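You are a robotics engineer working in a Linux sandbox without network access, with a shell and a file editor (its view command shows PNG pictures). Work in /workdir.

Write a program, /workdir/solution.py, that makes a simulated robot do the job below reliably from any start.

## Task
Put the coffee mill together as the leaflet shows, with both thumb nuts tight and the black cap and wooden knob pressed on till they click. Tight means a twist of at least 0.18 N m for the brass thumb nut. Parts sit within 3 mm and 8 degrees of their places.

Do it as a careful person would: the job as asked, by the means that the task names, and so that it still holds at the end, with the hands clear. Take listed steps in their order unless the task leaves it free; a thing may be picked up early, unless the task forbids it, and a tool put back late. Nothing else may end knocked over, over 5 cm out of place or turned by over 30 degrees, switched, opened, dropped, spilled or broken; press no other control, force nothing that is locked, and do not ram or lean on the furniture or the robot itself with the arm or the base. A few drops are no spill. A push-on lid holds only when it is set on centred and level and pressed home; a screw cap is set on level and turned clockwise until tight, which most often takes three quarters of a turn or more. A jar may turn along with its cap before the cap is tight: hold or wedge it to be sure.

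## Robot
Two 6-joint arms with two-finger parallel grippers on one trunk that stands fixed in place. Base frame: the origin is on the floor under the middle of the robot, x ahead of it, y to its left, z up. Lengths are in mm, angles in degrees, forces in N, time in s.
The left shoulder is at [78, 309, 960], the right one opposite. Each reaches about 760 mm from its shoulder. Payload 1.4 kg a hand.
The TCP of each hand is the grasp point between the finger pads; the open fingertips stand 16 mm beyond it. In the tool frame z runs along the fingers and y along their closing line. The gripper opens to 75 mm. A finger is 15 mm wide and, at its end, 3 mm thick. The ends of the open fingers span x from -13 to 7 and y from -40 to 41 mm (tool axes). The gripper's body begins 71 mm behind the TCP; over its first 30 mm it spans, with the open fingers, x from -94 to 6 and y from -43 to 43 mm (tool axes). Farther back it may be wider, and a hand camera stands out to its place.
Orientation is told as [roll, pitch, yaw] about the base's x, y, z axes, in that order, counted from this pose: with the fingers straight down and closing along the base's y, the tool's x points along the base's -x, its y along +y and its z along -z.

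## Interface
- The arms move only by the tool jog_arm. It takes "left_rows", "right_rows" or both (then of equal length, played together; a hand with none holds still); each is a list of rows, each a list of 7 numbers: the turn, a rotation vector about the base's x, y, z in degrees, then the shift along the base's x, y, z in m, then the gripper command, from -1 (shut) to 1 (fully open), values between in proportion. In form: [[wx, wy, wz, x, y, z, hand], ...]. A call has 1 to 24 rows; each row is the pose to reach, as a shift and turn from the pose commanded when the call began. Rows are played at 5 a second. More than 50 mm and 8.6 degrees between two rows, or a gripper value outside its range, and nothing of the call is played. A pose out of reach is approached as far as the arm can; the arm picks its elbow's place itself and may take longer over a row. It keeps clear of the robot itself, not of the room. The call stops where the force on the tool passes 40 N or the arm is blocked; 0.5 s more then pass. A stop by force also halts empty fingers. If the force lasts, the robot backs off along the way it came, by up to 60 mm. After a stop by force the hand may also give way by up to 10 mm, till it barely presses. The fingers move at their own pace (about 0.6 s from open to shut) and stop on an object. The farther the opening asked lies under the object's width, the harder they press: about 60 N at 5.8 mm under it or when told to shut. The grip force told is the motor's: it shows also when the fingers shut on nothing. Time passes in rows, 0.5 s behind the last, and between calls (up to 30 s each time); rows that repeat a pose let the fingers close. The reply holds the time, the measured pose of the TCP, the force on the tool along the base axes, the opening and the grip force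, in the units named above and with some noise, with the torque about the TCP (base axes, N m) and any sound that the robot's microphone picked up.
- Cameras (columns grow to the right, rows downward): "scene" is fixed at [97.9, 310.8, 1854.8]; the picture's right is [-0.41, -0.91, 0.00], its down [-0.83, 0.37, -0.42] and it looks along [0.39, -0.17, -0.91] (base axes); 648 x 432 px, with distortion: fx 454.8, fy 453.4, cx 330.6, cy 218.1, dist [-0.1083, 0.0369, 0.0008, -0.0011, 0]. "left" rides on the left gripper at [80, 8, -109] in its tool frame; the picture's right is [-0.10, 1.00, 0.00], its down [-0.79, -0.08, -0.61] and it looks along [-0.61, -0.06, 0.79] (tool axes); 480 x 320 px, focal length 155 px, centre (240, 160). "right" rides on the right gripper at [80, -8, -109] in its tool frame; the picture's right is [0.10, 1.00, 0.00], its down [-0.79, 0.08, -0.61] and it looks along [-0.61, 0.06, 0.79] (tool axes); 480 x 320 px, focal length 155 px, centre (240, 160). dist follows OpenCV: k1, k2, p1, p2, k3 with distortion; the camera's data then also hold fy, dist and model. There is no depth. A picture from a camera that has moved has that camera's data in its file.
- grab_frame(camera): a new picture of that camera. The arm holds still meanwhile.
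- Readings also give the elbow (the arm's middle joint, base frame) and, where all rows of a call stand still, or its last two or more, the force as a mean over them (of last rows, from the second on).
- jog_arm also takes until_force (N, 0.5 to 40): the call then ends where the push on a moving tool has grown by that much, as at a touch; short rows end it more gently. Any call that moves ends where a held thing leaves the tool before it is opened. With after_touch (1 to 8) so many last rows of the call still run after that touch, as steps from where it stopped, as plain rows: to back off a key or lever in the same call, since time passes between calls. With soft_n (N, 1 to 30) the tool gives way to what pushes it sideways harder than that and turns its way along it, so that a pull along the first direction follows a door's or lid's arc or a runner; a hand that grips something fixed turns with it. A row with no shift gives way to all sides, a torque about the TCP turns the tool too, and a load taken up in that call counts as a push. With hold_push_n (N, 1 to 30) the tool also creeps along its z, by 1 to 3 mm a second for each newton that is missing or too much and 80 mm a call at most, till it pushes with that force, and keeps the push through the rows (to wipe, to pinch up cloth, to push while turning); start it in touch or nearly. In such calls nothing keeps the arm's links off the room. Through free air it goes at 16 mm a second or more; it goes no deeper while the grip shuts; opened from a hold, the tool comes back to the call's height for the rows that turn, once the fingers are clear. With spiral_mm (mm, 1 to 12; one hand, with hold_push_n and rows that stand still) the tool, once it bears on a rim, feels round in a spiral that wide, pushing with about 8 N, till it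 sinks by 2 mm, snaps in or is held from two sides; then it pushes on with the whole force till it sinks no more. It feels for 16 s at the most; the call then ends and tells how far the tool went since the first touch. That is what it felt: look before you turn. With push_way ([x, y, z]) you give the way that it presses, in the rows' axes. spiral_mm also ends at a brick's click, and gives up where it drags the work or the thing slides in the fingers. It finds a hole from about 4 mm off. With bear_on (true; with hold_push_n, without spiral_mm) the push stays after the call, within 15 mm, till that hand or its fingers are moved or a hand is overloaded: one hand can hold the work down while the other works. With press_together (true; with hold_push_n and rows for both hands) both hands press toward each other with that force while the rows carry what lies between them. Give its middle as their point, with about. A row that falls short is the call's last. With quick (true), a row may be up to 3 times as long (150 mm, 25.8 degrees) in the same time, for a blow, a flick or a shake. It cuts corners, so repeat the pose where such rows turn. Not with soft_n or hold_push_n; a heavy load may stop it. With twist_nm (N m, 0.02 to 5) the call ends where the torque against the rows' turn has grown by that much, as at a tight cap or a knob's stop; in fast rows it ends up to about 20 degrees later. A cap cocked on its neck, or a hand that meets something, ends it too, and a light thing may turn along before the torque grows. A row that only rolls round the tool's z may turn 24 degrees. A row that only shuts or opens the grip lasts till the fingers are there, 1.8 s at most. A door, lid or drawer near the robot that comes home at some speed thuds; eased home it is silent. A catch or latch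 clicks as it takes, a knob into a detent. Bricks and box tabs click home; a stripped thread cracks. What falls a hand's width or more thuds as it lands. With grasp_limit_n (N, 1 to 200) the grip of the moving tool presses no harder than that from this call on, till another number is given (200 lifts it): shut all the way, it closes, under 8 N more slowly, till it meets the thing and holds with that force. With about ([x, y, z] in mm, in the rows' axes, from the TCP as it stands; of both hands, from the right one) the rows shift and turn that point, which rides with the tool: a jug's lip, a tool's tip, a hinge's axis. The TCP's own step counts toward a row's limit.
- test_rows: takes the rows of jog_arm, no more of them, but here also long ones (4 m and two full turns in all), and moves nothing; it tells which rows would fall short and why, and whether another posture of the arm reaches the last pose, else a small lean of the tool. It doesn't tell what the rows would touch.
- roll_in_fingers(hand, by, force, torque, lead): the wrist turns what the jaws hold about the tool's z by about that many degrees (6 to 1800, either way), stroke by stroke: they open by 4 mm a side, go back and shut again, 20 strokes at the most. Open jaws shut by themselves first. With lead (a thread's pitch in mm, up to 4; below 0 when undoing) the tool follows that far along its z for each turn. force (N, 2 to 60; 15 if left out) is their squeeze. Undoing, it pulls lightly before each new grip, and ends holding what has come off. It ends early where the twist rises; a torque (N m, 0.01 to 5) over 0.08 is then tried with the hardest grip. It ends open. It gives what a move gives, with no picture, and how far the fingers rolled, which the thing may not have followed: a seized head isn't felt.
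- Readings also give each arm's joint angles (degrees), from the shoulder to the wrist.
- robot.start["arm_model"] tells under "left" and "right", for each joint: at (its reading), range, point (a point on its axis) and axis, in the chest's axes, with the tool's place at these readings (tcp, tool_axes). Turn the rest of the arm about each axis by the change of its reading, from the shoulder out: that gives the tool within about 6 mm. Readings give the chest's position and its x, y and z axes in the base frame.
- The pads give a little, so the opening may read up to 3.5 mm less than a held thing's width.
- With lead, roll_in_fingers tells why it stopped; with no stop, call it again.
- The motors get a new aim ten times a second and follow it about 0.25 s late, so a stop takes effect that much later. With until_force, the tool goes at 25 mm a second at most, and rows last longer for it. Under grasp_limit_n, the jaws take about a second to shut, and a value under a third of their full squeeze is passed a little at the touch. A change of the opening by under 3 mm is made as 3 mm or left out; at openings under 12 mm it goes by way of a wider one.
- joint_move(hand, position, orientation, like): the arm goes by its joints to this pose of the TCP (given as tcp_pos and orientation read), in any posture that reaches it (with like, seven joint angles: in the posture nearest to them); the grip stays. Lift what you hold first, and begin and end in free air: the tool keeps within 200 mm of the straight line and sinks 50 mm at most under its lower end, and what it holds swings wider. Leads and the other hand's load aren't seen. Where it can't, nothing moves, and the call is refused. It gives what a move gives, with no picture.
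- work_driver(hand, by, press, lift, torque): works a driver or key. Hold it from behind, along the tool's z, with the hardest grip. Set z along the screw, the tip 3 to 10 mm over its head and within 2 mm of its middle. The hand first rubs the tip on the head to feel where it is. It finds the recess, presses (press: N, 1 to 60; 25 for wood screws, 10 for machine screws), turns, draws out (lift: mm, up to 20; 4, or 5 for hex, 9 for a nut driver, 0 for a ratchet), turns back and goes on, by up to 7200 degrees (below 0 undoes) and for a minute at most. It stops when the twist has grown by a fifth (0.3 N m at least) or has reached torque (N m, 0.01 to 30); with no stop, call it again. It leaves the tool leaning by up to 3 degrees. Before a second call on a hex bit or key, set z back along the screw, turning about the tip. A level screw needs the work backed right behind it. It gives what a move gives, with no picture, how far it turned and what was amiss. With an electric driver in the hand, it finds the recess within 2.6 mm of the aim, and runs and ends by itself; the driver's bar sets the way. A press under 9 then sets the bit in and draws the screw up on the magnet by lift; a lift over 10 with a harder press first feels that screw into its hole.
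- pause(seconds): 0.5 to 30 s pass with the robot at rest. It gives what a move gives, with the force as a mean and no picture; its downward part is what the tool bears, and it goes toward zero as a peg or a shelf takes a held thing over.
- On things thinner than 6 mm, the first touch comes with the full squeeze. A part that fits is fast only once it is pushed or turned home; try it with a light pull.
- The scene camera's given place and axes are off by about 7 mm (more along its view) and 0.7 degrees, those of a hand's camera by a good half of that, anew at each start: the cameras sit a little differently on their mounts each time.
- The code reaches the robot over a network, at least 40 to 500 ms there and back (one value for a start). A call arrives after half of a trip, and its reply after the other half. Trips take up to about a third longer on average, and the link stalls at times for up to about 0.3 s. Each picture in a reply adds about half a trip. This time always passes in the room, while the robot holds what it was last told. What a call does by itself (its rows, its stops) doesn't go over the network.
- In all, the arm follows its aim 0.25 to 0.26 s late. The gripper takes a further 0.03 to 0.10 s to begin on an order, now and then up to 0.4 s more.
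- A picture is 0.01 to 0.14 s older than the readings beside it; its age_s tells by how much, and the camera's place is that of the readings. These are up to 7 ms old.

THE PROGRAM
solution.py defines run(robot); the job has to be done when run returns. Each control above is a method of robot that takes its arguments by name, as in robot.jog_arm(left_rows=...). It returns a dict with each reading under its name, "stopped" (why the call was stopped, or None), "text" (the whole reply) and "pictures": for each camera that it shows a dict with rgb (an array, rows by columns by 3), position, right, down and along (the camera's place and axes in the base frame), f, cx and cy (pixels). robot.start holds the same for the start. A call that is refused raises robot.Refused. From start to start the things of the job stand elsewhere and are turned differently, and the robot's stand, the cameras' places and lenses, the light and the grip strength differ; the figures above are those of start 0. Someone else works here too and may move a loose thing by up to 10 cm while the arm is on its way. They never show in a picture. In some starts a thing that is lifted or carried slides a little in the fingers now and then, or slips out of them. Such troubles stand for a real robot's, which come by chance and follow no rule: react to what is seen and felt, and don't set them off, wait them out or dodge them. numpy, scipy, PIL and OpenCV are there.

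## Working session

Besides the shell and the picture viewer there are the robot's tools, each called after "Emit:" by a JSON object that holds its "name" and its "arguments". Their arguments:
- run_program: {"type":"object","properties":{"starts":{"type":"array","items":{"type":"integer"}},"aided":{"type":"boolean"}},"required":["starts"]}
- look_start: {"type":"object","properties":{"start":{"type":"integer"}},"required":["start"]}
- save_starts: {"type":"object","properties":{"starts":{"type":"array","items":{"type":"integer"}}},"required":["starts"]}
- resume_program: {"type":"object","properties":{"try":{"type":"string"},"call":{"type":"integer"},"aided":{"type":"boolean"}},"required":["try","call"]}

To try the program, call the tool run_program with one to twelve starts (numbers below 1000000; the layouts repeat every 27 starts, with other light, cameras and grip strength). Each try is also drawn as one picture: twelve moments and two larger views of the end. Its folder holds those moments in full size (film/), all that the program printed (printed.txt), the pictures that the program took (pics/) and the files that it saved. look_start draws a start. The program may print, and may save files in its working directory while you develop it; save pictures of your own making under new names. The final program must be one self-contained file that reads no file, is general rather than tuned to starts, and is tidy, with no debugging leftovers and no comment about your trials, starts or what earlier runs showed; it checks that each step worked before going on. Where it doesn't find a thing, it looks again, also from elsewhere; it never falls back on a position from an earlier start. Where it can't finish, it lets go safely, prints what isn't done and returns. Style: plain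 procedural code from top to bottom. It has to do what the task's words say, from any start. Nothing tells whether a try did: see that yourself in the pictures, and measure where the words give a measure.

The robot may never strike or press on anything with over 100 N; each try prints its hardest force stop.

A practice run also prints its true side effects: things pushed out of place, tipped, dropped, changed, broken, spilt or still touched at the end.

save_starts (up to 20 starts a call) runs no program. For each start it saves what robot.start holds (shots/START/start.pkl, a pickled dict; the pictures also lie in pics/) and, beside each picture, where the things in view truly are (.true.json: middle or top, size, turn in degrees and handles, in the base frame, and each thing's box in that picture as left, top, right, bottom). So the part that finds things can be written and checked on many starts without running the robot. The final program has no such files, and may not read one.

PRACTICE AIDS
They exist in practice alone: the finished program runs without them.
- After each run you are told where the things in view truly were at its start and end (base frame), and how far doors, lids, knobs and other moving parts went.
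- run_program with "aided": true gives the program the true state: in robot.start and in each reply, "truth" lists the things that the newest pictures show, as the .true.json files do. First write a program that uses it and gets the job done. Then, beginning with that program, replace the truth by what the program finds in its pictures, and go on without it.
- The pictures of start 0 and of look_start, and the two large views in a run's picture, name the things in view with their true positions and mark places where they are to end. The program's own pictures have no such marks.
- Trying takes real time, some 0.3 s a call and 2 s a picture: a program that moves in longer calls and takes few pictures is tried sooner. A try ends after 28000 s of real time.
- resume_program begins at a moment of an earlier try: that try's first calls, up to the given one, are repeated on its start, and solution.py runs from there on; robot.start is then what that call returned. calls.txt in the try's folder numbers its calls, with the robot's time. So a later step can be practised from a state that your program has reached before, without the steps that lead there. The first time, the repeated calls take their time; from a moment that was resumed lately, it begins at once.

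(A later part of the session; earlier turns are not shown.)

```bash
cd /workdir && cat src/h_handle.py
```

```text
# ---------------------------------------------------------------- taking and watching

def recheck(views, part, span):
    """Correct a part's place by pictures from close by; the last must show it."""
    seen = Record(**vars(part))
    if part.state == "loose":
        seen.T = raised(part.T, TABLE - apply(part.T, part.shape.edges[:, :3])[:, 2].min())
    views = views[:-1] + [Record(**{**vars(views[-1]), "doubt": 0.1})]
    search(views[-1:], seen, on_table(5, span), (span, span, 0), 1.5)
    fit(views, seen, firmness(np.array([0.1, 0.1, 5]), np.array([2, 2, 1])))
    T, score = seen.T, fit(views[-1:], seen, firmness(0.1, 0.3))
    print("   recheck %.2f %d" % (seen.score, seen.seen), difference(T, part.T)[2:])  #D
    LOG[views[-1].i]["items"] = [copy.copy(seen)]  #D
    if score < 0.25:
        part.state = "lost"
        raise Trouble(f"the {part.name} is no longer where it was")
    part.T, part.score = T, score


def find_in_hand(views, hand):
    """Fit the held part, which may have slipped, to the views; the holder's comes first."""
    arm = world.arm[hand]
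    part, T = arm.load[0], views[0].T @ inverse(camera_mount(hand, arm.cal))
    if arm.width < 1:
        raise Trouble(f"the {part.name} slipped out of the fingers")
    views[0].doubt = 0.1
    axes = np.kron(np.eye(2), T[:3, :3])
    prior = axes @ firmness(np.array([1, 3, 1]), np.array([1.5, 0.5, 1.5])) @ axes.T
    best = thing(part.name, part.kind, T @ arm.load[1])
    first = fit(views, best, prior)
    if first < max(0.35, part.score - 0.07):
        guesses = []
        for pitch, spin in product(range(-35, 36, 5), (-4, 0, 4) if part.kind in SYMMETRY else [0]):
            held = pose(about(1, pitch), PAD) @ shift(-PAD) @ arm.load[1] @ pose(about(2, spin))
            guess = thing(part.name, part.kind, T @ held)
            shifts = grid(np.arange(-9, 10, 1.5), [0], np.arange(-9, 10, 1.5)) @ T[:3, :3].T
            scores = sweep(views, guess, shifts)
            guess.T, guess.score = shift(shifts[scores.argmax()]) @ guess.T, scores.max()
            guesses.append(guess)
        for guess in sorted(guesses, key=lambda g: -g.score)[:3]:
            if fit(views, guess, prior) > best.score + 0.02:
                best = guess
    print("   in hand %.2f %.2f %d" % (first, best.score, best.seen), difference(inverse(T) @ best.T, arm.load[1]), "arm", difference(T, tool(hand))[3:], np.array([getattr(v,"score",0) for v in views]))  #D
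    for v in views: LOG[v.i]["items"], LOG[v.i]["T"] = [copy.copy(best)], v.T  #D
    if best.score < 0.22:
        raise Trouble(f"the {part.name} is not seen in the fingers")
    part.T, part.score, arm.load = best.T, best.score, (part, inverse(T) @ best.T)
    return part.T


def pick(part, move):
    """Grip a part and, if it lies on the table, lift it."""
    hand, arm, views, loose = move.hand, world.arm[move.hand], [], part.state == "loose"
    park(OTHER[hand])
    arm.opening = opening_for(move.width)
    travel(hand, *raised(part.T @ move.grasp, np.array([90, 70, 55])))
    for height, span in ((35, 12), (3, 9)):
        views.append(look(hand))
        recheck(views, part, span)
        glide(hand, raised(part.T @ move.grasp, height), 8)
    recheck(views + [look(hand)], part, 5)
    settle(hand, part.T @ move.grasp)
    print("   settled", difference(tool(hand), part.T @ move.grasp))  #D
    held = inverse(tool(hand)) @ part.T
    set_fingers(hand, 0)
    print("   width", arm.width, world.reply[hand + "_gripper_force"])  #D
    if abs(arm.width + 1 - move.width) > 3.5 or arm.width < 1:
        raise Trouble(f"the fingers missed the {part.name}")
    held[1, 3] = inverse(move.grasp)[1, 3]
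    part.state, part.entered, arm.load = "held", not loose, (part, held)
    arm.drag, arm.drag_doubt[-1, -1] = np.r_[arm.drag[:-1], WEIGHTS[part.kind]], DRAG_SPREAD[-1] ** 2
    if loose:
        glide(hand, raised(tool(hand), 40), 10)
        find_in_hand([look(hand)], hand)


def let_go(hand):
    """Open the fingers and draw back the clearest way."""
    arm = world.arm[hand]
    if arm.load:
        arm.load[0].state, arm.load = "placed" if arm.load[0].entered else "loose", None
    set_fingers(hand, opening_for(arm.width))
    draw_back(hand)


def draw_back(hand):
    T, arm = tool(hand), world.arm[hand]
    ways = unit(grid((-1, -0.4, 0, 0.4, 1), (0.1, 0.5, 1)) @ [unit(np.cross(T[:3, 1], UP)), UP])
    paths = shift(ways[:, None] * np.array([12, 25, 40])[:, None]) @ T
    merit = np.minimum(clearance(hand, paths, arm.width), 25).sum(1) + 5 * np.minimum(joint_room(hand, paths).min(1), 0)
    glide(hand, paths[merit.argmax(), -1], 8)


def put_down(hand, spot):
    arm = world.arm[hand]
    part = arm.load[0]
    travel(hand, raised(spot, 25) @ inverse(arm.load[1]))
    find_in_hand([look(hand)], hand)
    glide(hand, raised(spot, 12) @ inverse(arm.load[1]))
    glide(hand, raised(spot, -2) @ inverse(arm.load[1]), 3)
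    print("   down", difference(part.T, spot))  #D
    part.T = pose(spot[:3, :3], [*part.T[:2, 3], spot[2, 3]])
    let_go(hand)


def put_aside(hand):
    """Put the held part down on the free spot that the arm reaches best."""
    arm = world.arm[hand]
    spots = free_spots(arm.load[0], 400)
    merit = ease(hand, lifting(spots[:, None]) @ inverse(arm.load[1]), opening_for(arm.width))
    put_down(hand, spots[merit.argmax()])


def fetch(part, stations):
    """Get a part into a hand that can bring it to the stations."""
    for _ in range(4):
        move = plan(part, stations)
        print(" plan", part.name, move.hand, move.direct, "%.2f %.2f" % (move.worth, move.a), move.b, joints(move.hand, part.T @ move.grasp), joints(move.hand, move.goal @ move.grasp))  #D
        pick(part, move)
        if move.direct:
            return move.hand, move.goal
        put_down(move.hand, move.goal)
    raise Trouble(f"the {part.name} cannot be gripped the right way round")


def watch(holder, point, descent):
    """Bring the other hand's camera to where it sees the mill, and the point across the holder's line of sight."""
    hand, n = OTHER[holder], 6000
    set_fingers(hand, 75)
    view, mount = look(hand), camera_mount(hand, world.arm[hand].cal)
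    azimuth, elevation, distance, skew, tilt, roll = chance.uniform(
        (-180, 8, 120, -45, 0, -40), (180, 45, 300, 45, 75, 40), (n, 6)).T
    rays = (about(2, azimuth) @ about(1, elevation))[:, :, 0]
    T = pose(pointing(azimuth + skew, tilt) @ about(2, roll), point - distance[:, None] * rays) @ shift(-mount[:3, 3])
    corners = apply(world.things["body"].T, grid((-49, 49), (-94, 94), (8, BODY_TOP)))
    local = apply(inverse(T @ mount), np.vstack([point + grid(*[(-22, 22)] * 3), corners]))
    free = sample(view.mask, project(Record(**{**vars(view), "T": np.eye(4)}), local)) == 0
    own_ray = unit(point - apply(tool(holder), world.arm[holder].mount[:3, 3]))
    across = np.abs(np.sin(np.radians(azimuth - heading(own_ray))))
    merit = (0.2 + across) * (0.3 + free[:, 8:].mean(1)) / np.sqrt(distance * np.abs(local[:, :8, 2].mean(1)))
    merit *= free[:, :8].all(1) * (joint_room(hand, T) > 5)
    for k in np.argsort(-merit)[:np.count_nonzero(merit)]:
        if clearance(hand, raised(T[k], np.linspace(-30, descent, 5)), 75).min() > 15:
            path = route(hand, T[k])
            if path is not None:
                print("   watch", np.r_[azimuth[k], heading(own_ray), elevation[k], distance[k], skew[k], tilt[k]])  #D
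                return follow(hand, path, rest=3)


def follow_guide(views, guide):
    """Refit the spindle or the crank, which lean and swing in their seats."""
    seen = Record(**vars(guide))
    prior = firmness(np.array([1, 1, 3]), np.array([0.4, 0.4, 0.4]))
    if fit(views, seen, prior) < guide.score - 0.1 and guide.kind == "crank":
        turned = [Record(**{**vars(guide), "T": guide.T @ pose(about(2, yaw))}) for yaw in range(-30, 31, 3)]
        seen = max([seen] + turned, key=lambda item: fit(views, item, prior))
    print("   in hand guide %.2f %d" % (seen.score, seen.seen), difference(seen.T, guide.home))  #D
    if seen.score > 0.3:
        guide.T, guide.score = seen.T, seen.score


def measure(hand, watched=True):
    """Find where the held part is over the mill, as if the pin that it goes onto were at home."""
    views = [anchor(look(h)) for h in (hand, OTHER[hand])[:1 + watched]]
    T = find_in_hand(views, hand)
    guide = world.things.get(STEPS[world.arm[hand].load[0].name].guide)
    if guide:
        follow_guide(views, guide)
        return pose(T[:3, :3], apply(guide.home @ inverse(guide.T), T[:3, 3]))
    return T


def carry_to(hand, T, goal, step=6.0):
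    """Move the held part, which was just seen at T, to goal."""
    arm = world.arm[hand]
    if clearance(hand, goal @ inverse(arm.load[1]), arm.width, other_arm=False) < -3:
        raise Trouble(f"the {arm.load[0].name} has slid too far in the fingers")
    glide(hand, goal @ inverse(T) @ tool(hand), step)
    learn_drag(hand)


def nearest(hand, goal, T):
    """The goal; for a round part, turned about its upright axis to be nearest to T."""
    return nudged(goal, difference(T, goal) * [0, 0, world.arm[hand].load[0].kind not in SYMMETRY, 0, 0, 0])


def lower(hand, T, goal):
    """Bring the held part, which was just seen at T, over goal and then down to it, by stages and by sight."""
    for _ in range(12):
        goal = nearest(hand, goal, T)
        miss = difference(T, goal)
        print("   lower", world.robot.n, miss, "%.2f" % world.arm[hand].drag[-1])  #D
        if miss[5] < 5:
            break
        carry_to(hand, T, raised(goal, max(miss[5] - (25 if np.abs(miss[:5]).max() < 2.5 else 5), 0)), 3)
        T = measure(hand)
    return T


def aim(hand, T, mouth, tolerance):
    """Hover where a dip of the shoulder alone, which strays least, takes the held part to the mouth of its place."""
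    arm = world.arm[hand]
    allowed = np.array([3, 3, 0.3 if arm.load[0].kind == "hopper" else 6, tolerance, tolerance, 4.5])
    for _ in range(7):
        point = arm.load[1][:3, 3]
        rise = jacobian(hand, arm.q, point)[:, 1]
        rise = rise / rise[5]
        gauge = np.eye(6)
        gauge[:5, 5] = -rise[:5]
        gauge /= allowed[:, None]
        goal = nudged(nearest(hand, mouth, T), 6.5 * rise)
        miss = difference(goal, T)
        print("   aim", world.robot.n, miss, "%.1f" % np.abs(gauge @ miss).max())  #D
        if np.abs(gauge @ miss).max() < 1:
            break
        if np.any(np.abs(miss) > [3.5, 3.5, 7, 4, 4, 6]) or miss[5] > 4.5:
            carry_to(hand, T, raised(goal, 1.5), 4)
        else:
            settle(hand, goal @ inverse(T) @ tool(hand), point, 1.4 * gauge)
        T = measure(hand)
    return T


def dip(hand, depth):
    """Let the tool down, or up, by the shoulder alone."""
    q = world.arm[hand].q
    step = np.eye(6)[1] * -depth / jacobian(hand, q, PAD)[5, 1]
    play(hand, command_for(hand, q, np.sign(step)) + np.outer(np.minimum(np.arange(10) / 7, 1), step))


def sink(hand, goal, most=5.0):
    """Let the tool down to goal; while it is held up it presses harder, up to most (N), and feels round."""
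    arm, force = world.arm[hand], 0
    while force <= most and (short := tool(hand)[2, 3] - goal[2, 3]) > 1:
        q = motor_angles(hand, raised(goal, max(short - 4, 0)))
        command = command_for(hand, q, np.clip((q - arm.q) / 0.25, -1, 1))
        pushes = force * (about(2, np.arange(8) * 90.0) @ [0.7, 0, -1])
        play(hand, [command + strain(hand, q, push, arm.load[1][:3, 3]) for push in [*pushes, -force * UP]])
        print("   sink", world.robot.n, force, difference(tool(hand) @ arm.load[1], goal @ arm.load[1]))  #D
        force = force + 1 if tool(hand)[2, 3] - goal[2, 3] > short - 1.5 else 0


def bear_down(hand, point):
    """Press a point of the tool down harder and harder, going along as things give, till something snaps."""
    arm, start, world.heard = world.arm[hand], tool(hand), ""
    for force in range(5, 33, 3):
        try:
            play(hand, [at_rest(hand) + strain(hand, arm.q, -force * UP, point)] * 5)
        except Trouble:
            break
        print("   bear", force, difference(tool(hand) @ shift(point), start @ shift(point)), world.reply[hand + "_wrist_force"])  #D
        if world.heard or np.linalg.norm(difference(tool(hand), start)[3:]) > 45:
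            break
    snapped = "snap" in world.heard or "click" in world.heard
    for share in (0.6, 0.4, 0):
        play(hand, np.linspace(arm.command, share * arm.command + (1 - share) * at_rest(hand), 4))
    print("  borne", force, world.heard)  #D
    return snapped


TIP = np.array([4.0, 0.0, 15.0])


TOE = np.array([-1.0, 0.0, 15.0])


def fingertip_path(points, ignore=(), tip=TIP, tilts=range(0, 66, 8), rolls=range(-90, 91, 30)):
    """The hand and the tool poses that lead the shut fingers' tips through the points most easily."""
    R = np.array([pointing(azimuth, tilt) @ about(2, roll)
                  for azimuth, tilt, roll in product(range(-90, 91, 10), tilts, rolls)])
    paths = pose(R[:, None], points) @ shift(-tip)
    merit = np.array([ease(hand, paths, 0, ignore) for hand in HANDS])
    k, best = np.unravel_index(merit.argmax(), merit.shape)
    print("   tip", merit.max(), joints(HANDS[k], paths[best, 0]))  #D
    if merit.max() <= 0:
        raise Trouble("the fingertips cannot get there")
    return HANDS[k], paths[best]
```

```bash
cd /workdir && cat src/i_steps.py src/j_main.py src/dev.py src/ex3.py src/ex4.py; cat off.py sub.py mk.sh s.sh g.sh o.sh
```

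```text
# ---------------------------------------------------------------- the steps

def step(seat, mouths=(), release=0, guide=None):
    return Record(seat=seat, mouths=mouths, release=release, guide=guide)


# In the leaflet's order: the seat (x, y, z, yaw) on the body; the heights above it at which the part meets a mouth
# or a shoulder, each with the play there; the height at which the fingers let go; and the part that it goes onto.
STEPS = {
    "drawer": step((-4.5, 0, 10, 0)),
    "ring": step((0, 0, 60, 0), [(17.5, 0.35)], 11),
    "spindle": step((0, 0, 60, 0), [(14.5, 0.4)]),
    "hopper": step((0, 0, 78, 90), [(114, 3), (25.5, 0.4)]),
    "left nut": step((0, STUD_Y, 83, 0), [(20, 0.35)], 6),
    "right nut": step((0, -STUD_Y, 83, 0), [(20, 0.35)], 6),
    "bush": step((0, 0, 103, 0), [(89, 0.8), (75, 0.6), (37, 0.5), (12, 0.4)], 10, "spindle"),
    "lid": step((0, 0, 118.5, 0), [(73.5, 1), (21, 0.7)], guide="spindle"),
    "dial": step((0, 0, 141.6, 0), [(50.5, 0.5), (37, 0.4)], guide="spindle"),
    "crank": step((0, 0, 159.7, -90), [(32.5, 0.5), (19, 0.4)], guide="spindle"),
    "cap": step((0, 0, 178.7, 0), [(13.5, 0.4)], guide="spindle"),
    "knob": step((0, -CRANK_ARM, 164.7, 0), [(24.5, 0.4)], guide="crank"),
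}
NUT_PITCH, NUT_TWIST = 1.0, 0.27


def on_body(x, y, z, yaw=0):
    return world.things["body"].T @ pose(about(2, yaw), [x, y, z])


def clear_lane():
    """Move parts that lie in the drawer's way."""
    for part in list(world.things.values()):
        if part.state == "loose" and part.name != "drawer" and distance_to(
                world.drawer_lane, apply(part.T, part.shape.edges[:, :3])).min() < 8:
            move = plan(part, None)
            print(" clear", part.name, move.hand)  #D
            pick(part, move)
            put_down(move.hand, move.goal)


def start_drawer(drawer):
    clear_lane()
    stations = np.array([on_body(x, 0, z) for x, z in ((-32, 11), (-65, 11), (-98, 11), (-98, 45))])
    hand, _ = fetch(drawer, stations)
    travel(hand, stations[3] @ inverse(world.arm[hand].load[1]))
    for goal in (on_body(-104, 0, 14), on_body(-92, 0, 12), on_body(-65, 0, 12), on_body(-32, 0, 9)):
        T = measure(hand, watched=False)
        print("  drawer", difference(T, on_body(0, 0, 0)))  #D
        carry_to(hand, T, goal, 4)
    T = measure(hand, watched=False)
    print("  drawer", difference(T, on_body(0, 0, 0)))  #D
    if np.linalg.norm(difference(T, goal)[3:]) > 12:
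        carry_to(hand, T, on_body(-104, 0, 14), 4)
        raise Trouble("the drawer does not go in")
    drawer.entered = True
    let_go(hand)


def push_drawer(drawer, seat):
    """Push the drawer home by its knob."""
    hand, path = fingertip_path(apply(on_body(-65, 0, 31), [(0, 0, 0), (-48, 0, 0), (-54, 0, 40)]), ["drawer"])
    park(OTHER[hand])
    world.arm[hand].opening = 0
    travel(hand, path[2])
    for beyond in (0, 6, 14, 22, None):
        view = anchor(look(hand))
        drawer.T = seat @ shift([-18, 0, 0])
        search([view], drawer, firmness(2, np.array([20, 1, 1])), (24, 0, 0), 1)
        LOG[view.i]["items"], LOG[view.i]["T"] = [copy.copy(drawer)], view.T  #D
        print(" push %.2f" % drawer.score, difference(drawer.T, seat), true("drawer"))  #D
        if drawer.score > 0.3 and np.abs(difference(drawer.T, seat)[3:]).max() < 2:
            return
        if beyond is None:
            raise Trouble("the drawer is not home")
        for goal in (path[1], shift(beyond * seat[:3, 0]) @ path[0], path[1], path[2]):
            glide(hand, view.expected @ inverse(view.T) @ goal, 4)


def enter(hand, T, mouth, tolerance):
    """Get the held part into, or onto, what it meets at the mouth."""
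    for _ in range(5):
        T = aim(hand, T, mouth, tolerance)
        inside = raised(nearest(hand, mouth, T), -5) @ inverse(T) @ tool(hand)
        dip(hand, T[2, 3] - mouth[2, 3] + 3)
        sink(hand, inside)
        T = measure(hand)
        print("  enter", world.robot.n, difference(T, nearest(hand, mouth, T)), true(world.arm[hand].load[0].name))  #D
        if T[2, 3] < mouth[2, 3] - 2:
            return T
    raise Trouble(f"the {world.arm[hand].load[0].name} does not go on")


def find_flats(hand, T, mouth, tolerance):
    """Turn the held part to and fro on top of the spindle's hexagon till it drops on."""
    arm = world.arm[hand]
    for push in (3, 3, 4, 5):
        T = aim(hand, T, mouth, tolerance)
        resting = nearest(hand, raised(mouth, -1), T)
        poses = resting @ pose(about(2, np.arange(-60, 61, 1.5))) @ inverse(T) @ tool(hand)
        room = np.minimum(joint_room(hand, poses), clearance(hand, poses, arm.width, ignore=["spindle"]))
        first = max(range(41), key=lambda k: min(room[k:k + 41].min(), 12) + room[k:k + 41].mean() / 100)
        order = np.r_[40:first:-1, first:first + 41]
        dip(hand, T[2, 3] - resting[2, 3])
        for piece in np.array_split(order, len(order) // 5):
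            follow(hand, poses[piece], rest=0, push=push)
            if (drop := poses[0, 2, 3] - tool(hand)[2, 3]) > 3:
                break
        back = np.linspace(piece[-1], 40, abs(piece[-1] - 40) // 2 + 2).round().astype(int)
        follow(hand, raised(poses[back], -drop), push=1.5)
        T = measure(hand)
        print("  flats", world.robot.n, first, "%.0f" % room[first:first + 41].min(), piece[-1], difference(T, resting))  #D
        if T[2, 3] < mouth[2, 3] - 2:
            return T
    raise Trouble(f"the {arm.load[0].name} does not go onto the hexagon")


def set_on(part, seat):
    """Fetch a part, or take it where it hangs, and bring it down to its seat with the other hand looking on."""
    mouths, release = STEPS[part.name].mouths, STEPS[part.name].release
    top = mouths[0][0] + 22
    hand, goal = fetch(part, raised(seat, np.linspace(release, top, 4)))
    arm, seat = world.arm[hand], raised(goal, -release)
    if not part.entered:
        travel(hand, raised(seat, top) @ inverse(arm.load[1]))
    watch(hand, raised(seat, (release + top) / 2)[:3, 3], top - release)
    T = measure(hand)
    for k, (height, tolerance) in enumerate(mouths):
        if T[2, 3] > seat[2, 3] + height - 2:
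            T = lower(hand, T, raised(seat, height + 8))
            T = (find_flats if k and part.kind in ("dial", "crank") else enter)(hand, T, raised(seat, height), tolerance)
        part.entered = True
    T = lower(hand, T, raised(seat, release + 1))
    sink(hand, raised(nearest(hand, seat, T), release - 0.5) @ inverse(T) @ tool(hand), 4)
    T = measure(hand)
    print("  seated", world.robot.n, difference(T, nearest(hand, seat, T)), true(part.name))  #D
    if T[2, 3] > seat[2, 3] + release + 5:
        raise Trouble(f"the {part.name} does not go down")
    if part.kind in ("cap", "knob"):
        before = tool(hand)
        part.snapped = bear_down(hand, arm.load[1][:3, 3])
        if part.kind == "knob" and part.snapped:
            glide(hand, raised(before, -3), 3)
    let_go(hand)


def inspect(part, seat):
    """Find how a part that was set on the mill sits, and tell whether it is home."""
    views = [view for view in (anchor(look(hand)) for hand in HANDS) if view.score > 0.3]
    reach = max(part.T[2, 3] - seat[2, 3], 0) / 2
    part.T = pose((part.T if part.kind == "crank" else seat)[:3, :3], raised(seat, reach)[:3, 3])
    if part.kind == "knob":
        follow_guide(views, world.things["crank"])
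        seat = world.things["crank"].T @ shift([CRANK_ARM, 0, 5])
        part.T = raised(seat, reach)
    if not views or search(views, part, firmness(3, np.array([2, 2, 20])), (1, 1, reach + 3), 1) < 0.3:
        part.state = "lost"
        raise Trouble(f"the {part.name} is not seen at its place")
    for v in views: LOG[v.i]["items"], LOG[v.i]["T"] = [copy.copy(part)], v.T  #D
    print(" INSPECT", part.name, "%.2f %d %.1f" % (part.score, part.seen, lean(part.T)), difference(part.T, seat)[3:], true(part.name))  #D
    return np.linalg.norm(difference(part.T, seat)[3:]) < 2.2 and lean(inverse(seat) @ part.T) < 6


def press(part, seat, opening):
    """Press a part toward its seat with the fingertips, so far apart."""
    top = part.shape.edges[:, 2].max() + part.T[2, 3] - seat[2, 3]
    standing = [item.name for item in world.things.values() if item.state in ("fitted", "placed")]
    hand, (low, high) = fingertip_path(apply(seat, np.outer([top + 6, top + 35], UP)), standing[1:],
                                       TOE, range(5, 31, 5), [0])
    park(OTHER[hand])
    world.arm[hand].opening = 60
    travel(hand, high)
    view = anchor(look(hand))
    low, high = view.expected @ inverse(view.T) @ [low, high]
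    glide(hand, raised(low, 2), 5)
    settle(hand, low, TOE)
    set_fingers(hand, opening)
    dip(hand, 7)
    bear_down(hand, TOE)
    glide(hand, low, 3)
    set_fingers(hand, 60)
    glide(hand, high)


def best_stroke(nut):
    """The hand and its poses, in the nut's frame, for the longest easy turn of the nut clockwise."""
    azimuths, best = np.arange(130, -131, -5), (0,)
    for hand, tilt in product(HANDS, TILTS[1:-1]):
        poses = pose(pointing(azimuths, tilt), [0, 0, 16]) @ shift(-PAD)
        merit = ease(hand, raised(shift(nut.T[:3, 3]), np.array([-4, 30])) @ poses[:, None], 45, [nut.name])
        for first, count in product(range(len(poses) - 19), range(5, 20)):
            worth = count * min(merit[first:first + count].min(), 0.7) + merit[first:first + count].mean()
            best = max(best, (worth, hand, poses[first:first + count]), key=lambda option: option[0])
    return best[1:]


def tighten(nut, seat):
    """Run the nut down by strokes, in short steps near its seat, till the twist has grown enough."""
    hand, stroke = best_stroke(nut)
    park(OTHER[hand])
    world.arm[hand].opening, twists = 45, [0.1]
    travel(hand, shift(nut.T[:3, 3] + 30 * UP) @ stroke[0])
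    glide(hand, shift(nut.T[:3, 3]) @ stroke[0])
    for count in range(700 // len(stroke)):
        if count % 3 == 0:
            view = anchor(look(hand))
            if search([view], nut, firmness(0.1, np.array([0.2, 0.2, 5])), (0, 0, 3), 0.5) < 0.3:
                raise Trouble("the nut is not on its stud")
            height = nut.T[2, 3] - seat[2, 3]
            axis = shift(apply(view.expected @ inverse(view.T), seat[:3, 3] + height * UP))
            print("  stroke", count, len(stroke), world.robot.n, "%.2f %.2f" % (nut.score, height), np.array(twists[-3:]))  #D
        settle(hand, axis @ stroke[0], gauge=np.eye(6) / 2.5)
        set_fingers(hand, 0, 28)
        path = axis @ pose(about(2, -np.arange(4, 5 * len(stroke) - 4, 4))) @ inverse(axis) @ tool(hand)
        height -= NUT_PITCH * 4 * len(path) / 360
        for piece in np.array_split(path, 1 if height > 0.5 else len(path)):
            follow(hand, piece, rest=0, push=2)
            twists.append(world.reply[hand + "_wrist_torque"][2])
            if min(twists[-1], twists[-2] + 0.15) - np.median(twists) > NUT_TWIST:
                print("  tight", count, world.robot.n, height, np.array(twists[-6:]), np.median(twists))  #D
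                return let_go(hand)
        set_fingers(hand, 45)
        follow(hand, axis @ stroke[::-1], rest=1)
    raise Trouble("the nut does not get tight")


# ---------------------------------------------------------------- the job

def free_hands():
    """Put down whatever is still held, and open the fingers."""
    for hand, arm in world.arm.items():
        part = arm.load and arm.load[0]
        if part and arm.width > 1 and not part.entered:
            glide(hand, raised(tool(hand), 15))
            park(OTHER[hand])
            put_aside(hand)
        elif part or arm.opening == 0:
            let_go(hand)
            if part and not part.entered:
                part.state = "lost"


def install(name):
    """Take a part from wherever it is to its seat and make sure that it is home."""
    for lost in [item for item in world.things.values() if item.state == "lost"]:
        look_for_parts([], world.things.pop(lost.name))
        print(" FOUND", lost.name, world.things[lost.name].T[:3, 3], lost.T[:3, 3])  #D
    part, seat = world.things[name], on_body(*STEPS[name].seat)
    if name == "drawer":
        if part.state == "loose":
            start_drawer(part)
        push_drawer(part, seat)
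    elif part.kind == "nut":
        if part.state == "loose":
            set_on(part, seat)
        inspect(part, raised(seat, STEPS[name].release))
        if TIGHTEN: tighten(part, seat)
    else:
        if part.state == "placed":
            inspect(part, seat)
        if part.state == "placed" and name in ("ring", "bush"):
            press(part, seat, 44 if name == "ring" else 17)
        else:
            set_on(part, seat)
        if not inspect(part, seat) or name in ("cap", "knob") and not part.snapped:
            raise Trouble(f"the {name} is not home yet")
    part.state, part.home = "fitted", seat
    mark(name[:6].strip().replace(" ", ""))  #D


def assemble():
    for name in STEPS:
        for tries_left in range(7, -1, -1):
            try:
                if world.things[name].state != "fitted":
                    install(name)
                break
            except Trouble as trouble:
                print(f"{name}: {trouble}")
                print(" TROUBLE at", world.robot.n, traceback.extract_tb(trouble.__traceback__)[-2].name, true(name))  #D
                if not tries_left or name not in world.things:
                    raise
                free_hands()


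import pickle, time, traceback, copy
np.set_printoptions(precision=2,suppress=True,linewidth=200)
LOG=[];PULSES=[]
class Spy:
    def __init__(s,r): s.r=r;s.start=r.start;s.Refused=r.Refused;s.n=0;s.truth=r.start.get('truth');s.pic=None;s.keys={'t','text','stopped','pictures','truth','taken','stops so far'}
    def __getattr__(s,k):
        def f(**kw):
            s.n+=1;o=getattr(s.r,k)(**kw)
            if k=='grab_frame': s.truth=o.get('truth');s.pic=o['pictures'][kw['camera']]
            for key in o:
                if key not in s.keys and 'joints allow' not in key and not key.startswith(('left_','right_','chest')): print('   KEY',s.n,key,o[key])
            return o
        return f
def snapshot():
    w={k:v for k,v in vars(world).items() if k not in('robot','reply','views')}
    memo={id(s):n for n,s in SHAPES.items()}
    for b in w['room'].values(): memo[id(b)]=b
    return copy.deepcopy(w,memo)
def restore(w):
    vars(world).update(copy.deepcopy(w))
    for a in world.arm.values():
        if not hasattr(a,'drag'): a.drag,a.drag_doubt,a.pulse=DRAG_MEAN,np.diag(DRAG_SPREAD**2),np.zeros((2,6))
    if 'body' in world.things: world.things['body'].state='fitted'
    if isinstance(world.room,list): world.room=dict(zip(('chest','wall'),world.room))
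    for t in list(world.things.values())+([world.table] if hasattr(world,'table') else []): t.shape=SHAPES[t.kind]
_look=look
def look(hand):
    w=snapshot();v=_look(hand)
    LOG.append(dict(hand=hand,pic={k:v for k,v in world.robot.pic.items() if k!='rgb'},w=w,truth=world.robot.truth,n=world.robot.n,by=[f.name for f in traceback.extract_stack()[-4:-1]]));v.i=len(LOG)-1
    return v
def savelog(): pickle.dump(FORCES,open('forces.pkl','wb'));pickle.dump(PULSES,open('pulses.pkl','wb'));pickle.dump(LOG,open('log.pkl','wb'))
def resume(robot,w):
    restore(w);world.robot=Spy(robot);world.heard=''
    world.drawer_lane=block(world.things['body'].T,-165,-50,-42,42,0,60)
    take_readings(robot.start if 'left_tcp_pos' in robot.start else world.robot.pause(seconds=0.5))
def mark(tag):
    w=snapshot();w['call']=world.robot.n+getattr(world,'call',0);pickle.dump(w,open(f'w_{tag}.pkl','wb'));print('MARK',tag,w['call'])
def begin(robot,f):
    w=pickle.load(open('/workdir/'+f,'rb'));resume(robot,w);world.call=w.get('call',60)
    if 'call' not in w:
        for h in HANDS: hold_still(h)
def said(h): r=world.reply;print('  ',r[h+'_wrist_force'],r[h+'_wrist_torque'],r['stopped'],[l for l in r['text'].split('\n') if not l.startswith(('left_','right_','chest','t:'))])
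FORCES=[]
_play=play
def play(hand,commands,**o):
    try: _play(hand,commands,**o)
    finally:
        r=world.reply;a=world.arm[hand]
        FORCES.append((hand,world.robot.n,a.command,a.q,r[hand+'_wrist_force'],r[hand+'_wrist_torque'],r.get(hand+'_mean force')))
def true(name):
    return [(t['centre'],t['yaw'],t['tilt'],t['foot_top_z'][0]-740) for t in world.robot.truth or [] if {'ring':'ring burr','spindle':'burr spindle','hopper':'bean hopper','crank':'mill crank'}.get(name,name.split()[-1]) in t['name']]

cv2.setNumThreads(1)
import builtins
_out=open('out.txt','w') if __name__!='off' and __name__!='__main__' else None
def print(*a):
    builtins.print(*a,file=_out,flush=True)
TIGHTEN=False
def run(robot):
    start_up(Spy(robot));t0=time.time()
    try:
        survey();mark('survey')
        print(' '.join('%s %.2f'%(n[:7],t.evidence) for n,t in world.things.items() if t.state=='loose'))
        assemble()
        for h in HANDS: park(h)
    except Exception: print(traceback.format_exc()[-700:])
    finally:
        savelog();print('END',round(time.time()-t0),round(time.process_time()))
def probe(h,a,b,n):
    B=world.things['body'].T
    follow(h,straight(tool(h),B@a),3)
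    for k in range(1,n+1):
        g=B@nudged(a,difference(b,a)*k/n);follow(h,[g],2)
        d=difference(tool(h),g);ce,r=balls(h,tool(h),world.arm[h].width);gb=distance_to(world.things['body'],ce)-r;gw=distance_to(world.room['wall'],ce)-r
        print(apply(inverse(B),tool(h)[:3,3]).round(1),d.round(1),'body %.1f %d wall %.1f %d'%(gb.min(),gb.argmin(),gw.min(),gw.argmin()),world.reply[h+'_wrist_force'])
        if np.linalg.norm(d[3:])>9 or np.linalg.norm(d[:3])>3: break
    look(OTHER[h])
    follow(h,straight(tool(h),B@a),3)
def run(robot):
    begin(robot,'runs/039_start15/w_survey.pkl');h='left'
    try:
        B=world.things['body'].T;world.arm[h].opening=10
        travel('right',pose(pointing(60,50),apply(B,[0,-190,170])))
        travel(h,B@pose(pointing(0,60),[100,0,160]))
        probe(h,pose(pointing(0,60),[120,0,160]),pose(pointing(0,60),[220,0,160]),25)
        for t in (30,40): print(t);probe(h,pose(pointing(0,t),[85,0,65]),pose(pointing(0,t),[85,0,17]),16)
        probe(h,pose(pointing(0,15),[72,0,50]),pose(pointing(0,15),[140,0,50]),20)
    except Exception: print(traceback.format_exc()[-700:])
    finally:
        savelog()
# offline helpers: exec the library, replay logged pictures
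import glob,pickle,sys,time
for f in sorted(glob.glob('/workdir/src/[a-k]_*.py')): exec(compile(open(f).read(),f,'exec'))
exec(compile(open('/workdir/src/dev.py').read(),'/workdir/src/dev.py','exec'))
from mont import mont,zoom
class Fake:
    def grab_frame(s,camera): return {'pictures':{camera:s.pic}}
world.robot=Fake()
def load(d):
    d=sorted(glob.glob(f'/workdir/runs/{d}'))[-1];L=pickle.load(open(d+'/log.pkl','rb'))
    fs=sorted([f for f in glob.glob(d+'/pics/*.png')],key=lambda f:int(f.split('/')[-1].split('_')[0]))[-len(L):]
    for e,f in zip(L,fs): e['file']=f;assert e['hand'] in f.split('/')[-1],(f,e['hand'])
    return L
def replay(e,keep=False):
    if keep:
        for h in HANDS:
            for k in('q','slack','width','opening'): setattr(world.arm[h],k,getattr(e['w']['arm'][h],k))
    else: restore(e['w'])
    if 'rgb' not in e['pic']: e['pic']['rgb']=cv2.imread(e['file'])[:,:,::-1].copy()
    world.robot.pic=e['pic'];v=_look(e['hand']);v.rgb=e['pic']['rgb'];return v
def draw(v,items,s=3,box=None,col=(0,255,0),among=None,around=None,pad=25):
    m=cv2.resize((255*(v.rgb[:,:,::-1]/255.)**0.7).astype(np.uint8),None,fx=s,fy=s,interpolation=cv2.INTER_CUBIC)
    for k,it in enumerate(items):
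        for p in visible_edges(v,it,among).pixels:
            cv2.circle(m,tuple(int(x) for x in((p+0.5)*s-0.5).round()),0 if s<4 else 1,[col,(255,0,255),(255,255,0),(0,0,255)][k%4],-1)
    if around is not None:
        c=project(v,np.asarray(around,float));c=np.clip(c,pad,np.array(v.rgb.shape[1::-1])-pad).astype(int);box=(c[0]-pad,c[1]-pad,c[0]+pad,c[1]+pad)
    if box: m=m[box[1]*s:box[3]*s,box[0]*s:box[2]*s]
    return np.ascontiguousarray(m)

from dims import NAMES
def truth_pose(t):
    n=NAMES[t['name']];R=about(2,float(t['yaw']));c=np.array([*t['centre'][:2],t['foot_top_z'][0]])
    if n=='crank': c=c-R@[45,0,0]
    if n=='drawer': R=R@about(2,90.);c=c+R@[12.8,0,0]
    if n=='knob' and t['tilt']>45: R=R@about(1,-90.);c=c+[0,0,14]-R@[0,0,20]
    return pose(R,c)
def survey_of(d):
    L=load(d);w,V0,tr=pickle.load(open(f'v/s_{d}.pkl','rb'));restore(w);V=[replay(e,True) for e in L[:len(V0)]]
    for v,v0 in zip(V,V0): v.body=v0.body
    return V,[thing(NAMES[t['name']]+str(k),NAMES[t['name']],truth_pose(t)) for k,t in enumerate(tr) if t['name'] in NAMES]
def show(d,ks,s=4,pad=45,cols=4,extra=('body',),raw=False):
    L=load(d) if isinstance(d,str) else d;ims=[]
    for k in ks:
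        e=L[k];v=replay(e);v.T=e.get('T',v.T)
        it=e.get('items') or [t for t in world.things.values() if t.state=='held']
        c=apply(it[0].T,it[0].shape.middle*[1,1,.3]) if it else tool(e['hand'])[:3,3]
        for t in it: world.things[t.name]=t
        m=draw(v,[] if raw else it+[t for t in world.things.values() if t.name in extra or t.state=='fitted'],s,around=c,pad=pad)[::-1,::-1].copy()
        cv2.putText(m,f"{k} n{e['n']} {e['by'][-1]}",(3,14),0,.5,(0,255,255));ims.append(m)
    mont(ims,cols,'/workdir/v/a.png',rot=False)

P=builtins.print
def why(hand,end):
    arm,start=world.arm[hand],tool(hand);opening=max(arm.opening,arm.width);ends=np.array([start,end])
    at=clearance(hand,ends,opening,arm.load);P('ends',at,joint_room(hand,ends),joints(hand,ends))
    for inward,height in product((0,50,110),(0,900,980,1060)):
        vias=[]
        for T in ends:
            out=(T[:3,3]-SHOULDER[hand])*[1,1,0];back=np.clip(np.linalg.norm(out)-280,0,inward)
            vias.append(shift(max(height-T[2,3],0)*UP-back*unit(out))@T)
        path=np.concatenate([straight(start,vias[0]),swing(hand,*vias),straight(vias[1],end)])
        fe=np.linalg.norm(path[:,None,:3,3]-ends[:,:3,3],axis=2);need=np.minimum((at-2+0.12*fe).min(1),22)
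        c=clearance(hand,path,opening,arm.load);k=np.argmin(c-need);ce,r=balls(hand,path[k],opening,arm.load)
        g={n:(distance_to(t,ce)-r) for n,t in {**world.things,**world.room}.items() if getattr(t,'state','')!='held'};g['table']=ce[:,2]-TABLE-r
        n=min(g,key=lambda n:g[n].min());jr=joint_room(hand,path)
        P(inward,height,'room %.0f at %d'%(jr.min(),jr.argmin()),'k',k,len(path),'c %.0f need %.0f'%(c[k],need[k]),n,'%.0f'%g[n].min(),g[n].argmin(),len(r))

import os
def layout(k):
    for f in sorted(glob.glob(f'/workdir/runs/*_start{k}/w_survey.pkl'))[::-1]+sorted(glob.glob(f'/workdir/v/s_*_start{k}.pkl'))[::-1]:
        w=pickle.load(open(f,'rb'))
        restore(w if isinstance(w,dict) else w[0]);world.heard=''
        world.drawer_lane=block(world.things['body'].T,-165,-50,-42,42,0,60)
        world.table.T=world.things['body'].T@shift([4,5,0]);world.room['wall']=block(world.table.T,150,300,-900,900,0,700)
        if not isinstance(w,dict) and len(world.things)<5:
            for t in w[2]:
                if t['name'] in NAMES and NAMES[t['name']]!='body':
                    n=kind=NAMES[t['name']]
                    if n=='nut': n='left nut' if 'left nut' not in world.things else 'right nut'
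                    world.things[n]=thing(n,kind,truth_pose(t))
        return f
def topmap(hl=(),s=0.8):
    im=np.full((int(520*s),int(1300*s),3),255,np.uint8);px=lambda p:(int((650-p[1])*s),int((800-p[0])*s))
    for t in [world.table]+list(world.things.values()):
        c=(0,0,255) if t.name in hl else (0,0,0)
        for p in apply(t.T,t.shape.edges[:,:3]): cv2.circle(im,px(p),0,c,-1)
        cv2.putText(im,t.name,px(t.T[:3,3]+[0,-15,0]),0,.35,(255,0,0) if c[2]==0 else c)
    for h in HANDS:
        for r in (500,600): cv2.circle(im,px(SHOULDER[h]),int(r*s),(200,200,200))
    return im
def sub(f,a,b,n=1):
    f='/workdir/src/'+f+'.py' if '.' not in f else f
    s=open(f).read();assert a in s,(f,a);open(f,'w').write(s.replace(a,b,n))
def cut(f,a,b,new):
    f='/workdir/src/'+f+'.py';s=open(f).read();i=s.index(a);j=s.index(b,i) if b else len(s);open(f,'w').write(s[:i]+new+s[j:])
#!/bin/bash
cd /workdir; cat src/[a-k]_*.py src/dev.py src/$1.py > solution.py; python -m pyflakes solution.py 2>/dev/null | grep -v "unused\|redefinition" | head
#!/bin/bash
for d in /workdir/runs/$1*; do echo "== $(basename $d): $(grep MARK $d/out.txt | tail -1) $(grep ^END $d/out.txt)"; grep "^[a-z ]*: \|Error\|KEY.*heard" $d/out.txt | sed 's/  */ /g' | cut -c1-${2:-120} | uniq -c | sed 's/  */ /'; done
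#!/bin/bash
grep -v "${3:-recheck\|settled}" /workdir/runs/$1/out.txt | sed 's/  */ /g;s/ arm \[.*//;s/\[ /[/g;s/\.0,/,/g' | cut -c1-${W:-140} | sed -n "$2"; echo
#!/bin/bash
d=$(ls -d /workdir/runs/${1:-*} | tail -1); echo $d; grep -v "${2:-in hand\|recheck}" $d/out.txt | sed 's/  */ /g' | cut -c1-170
```

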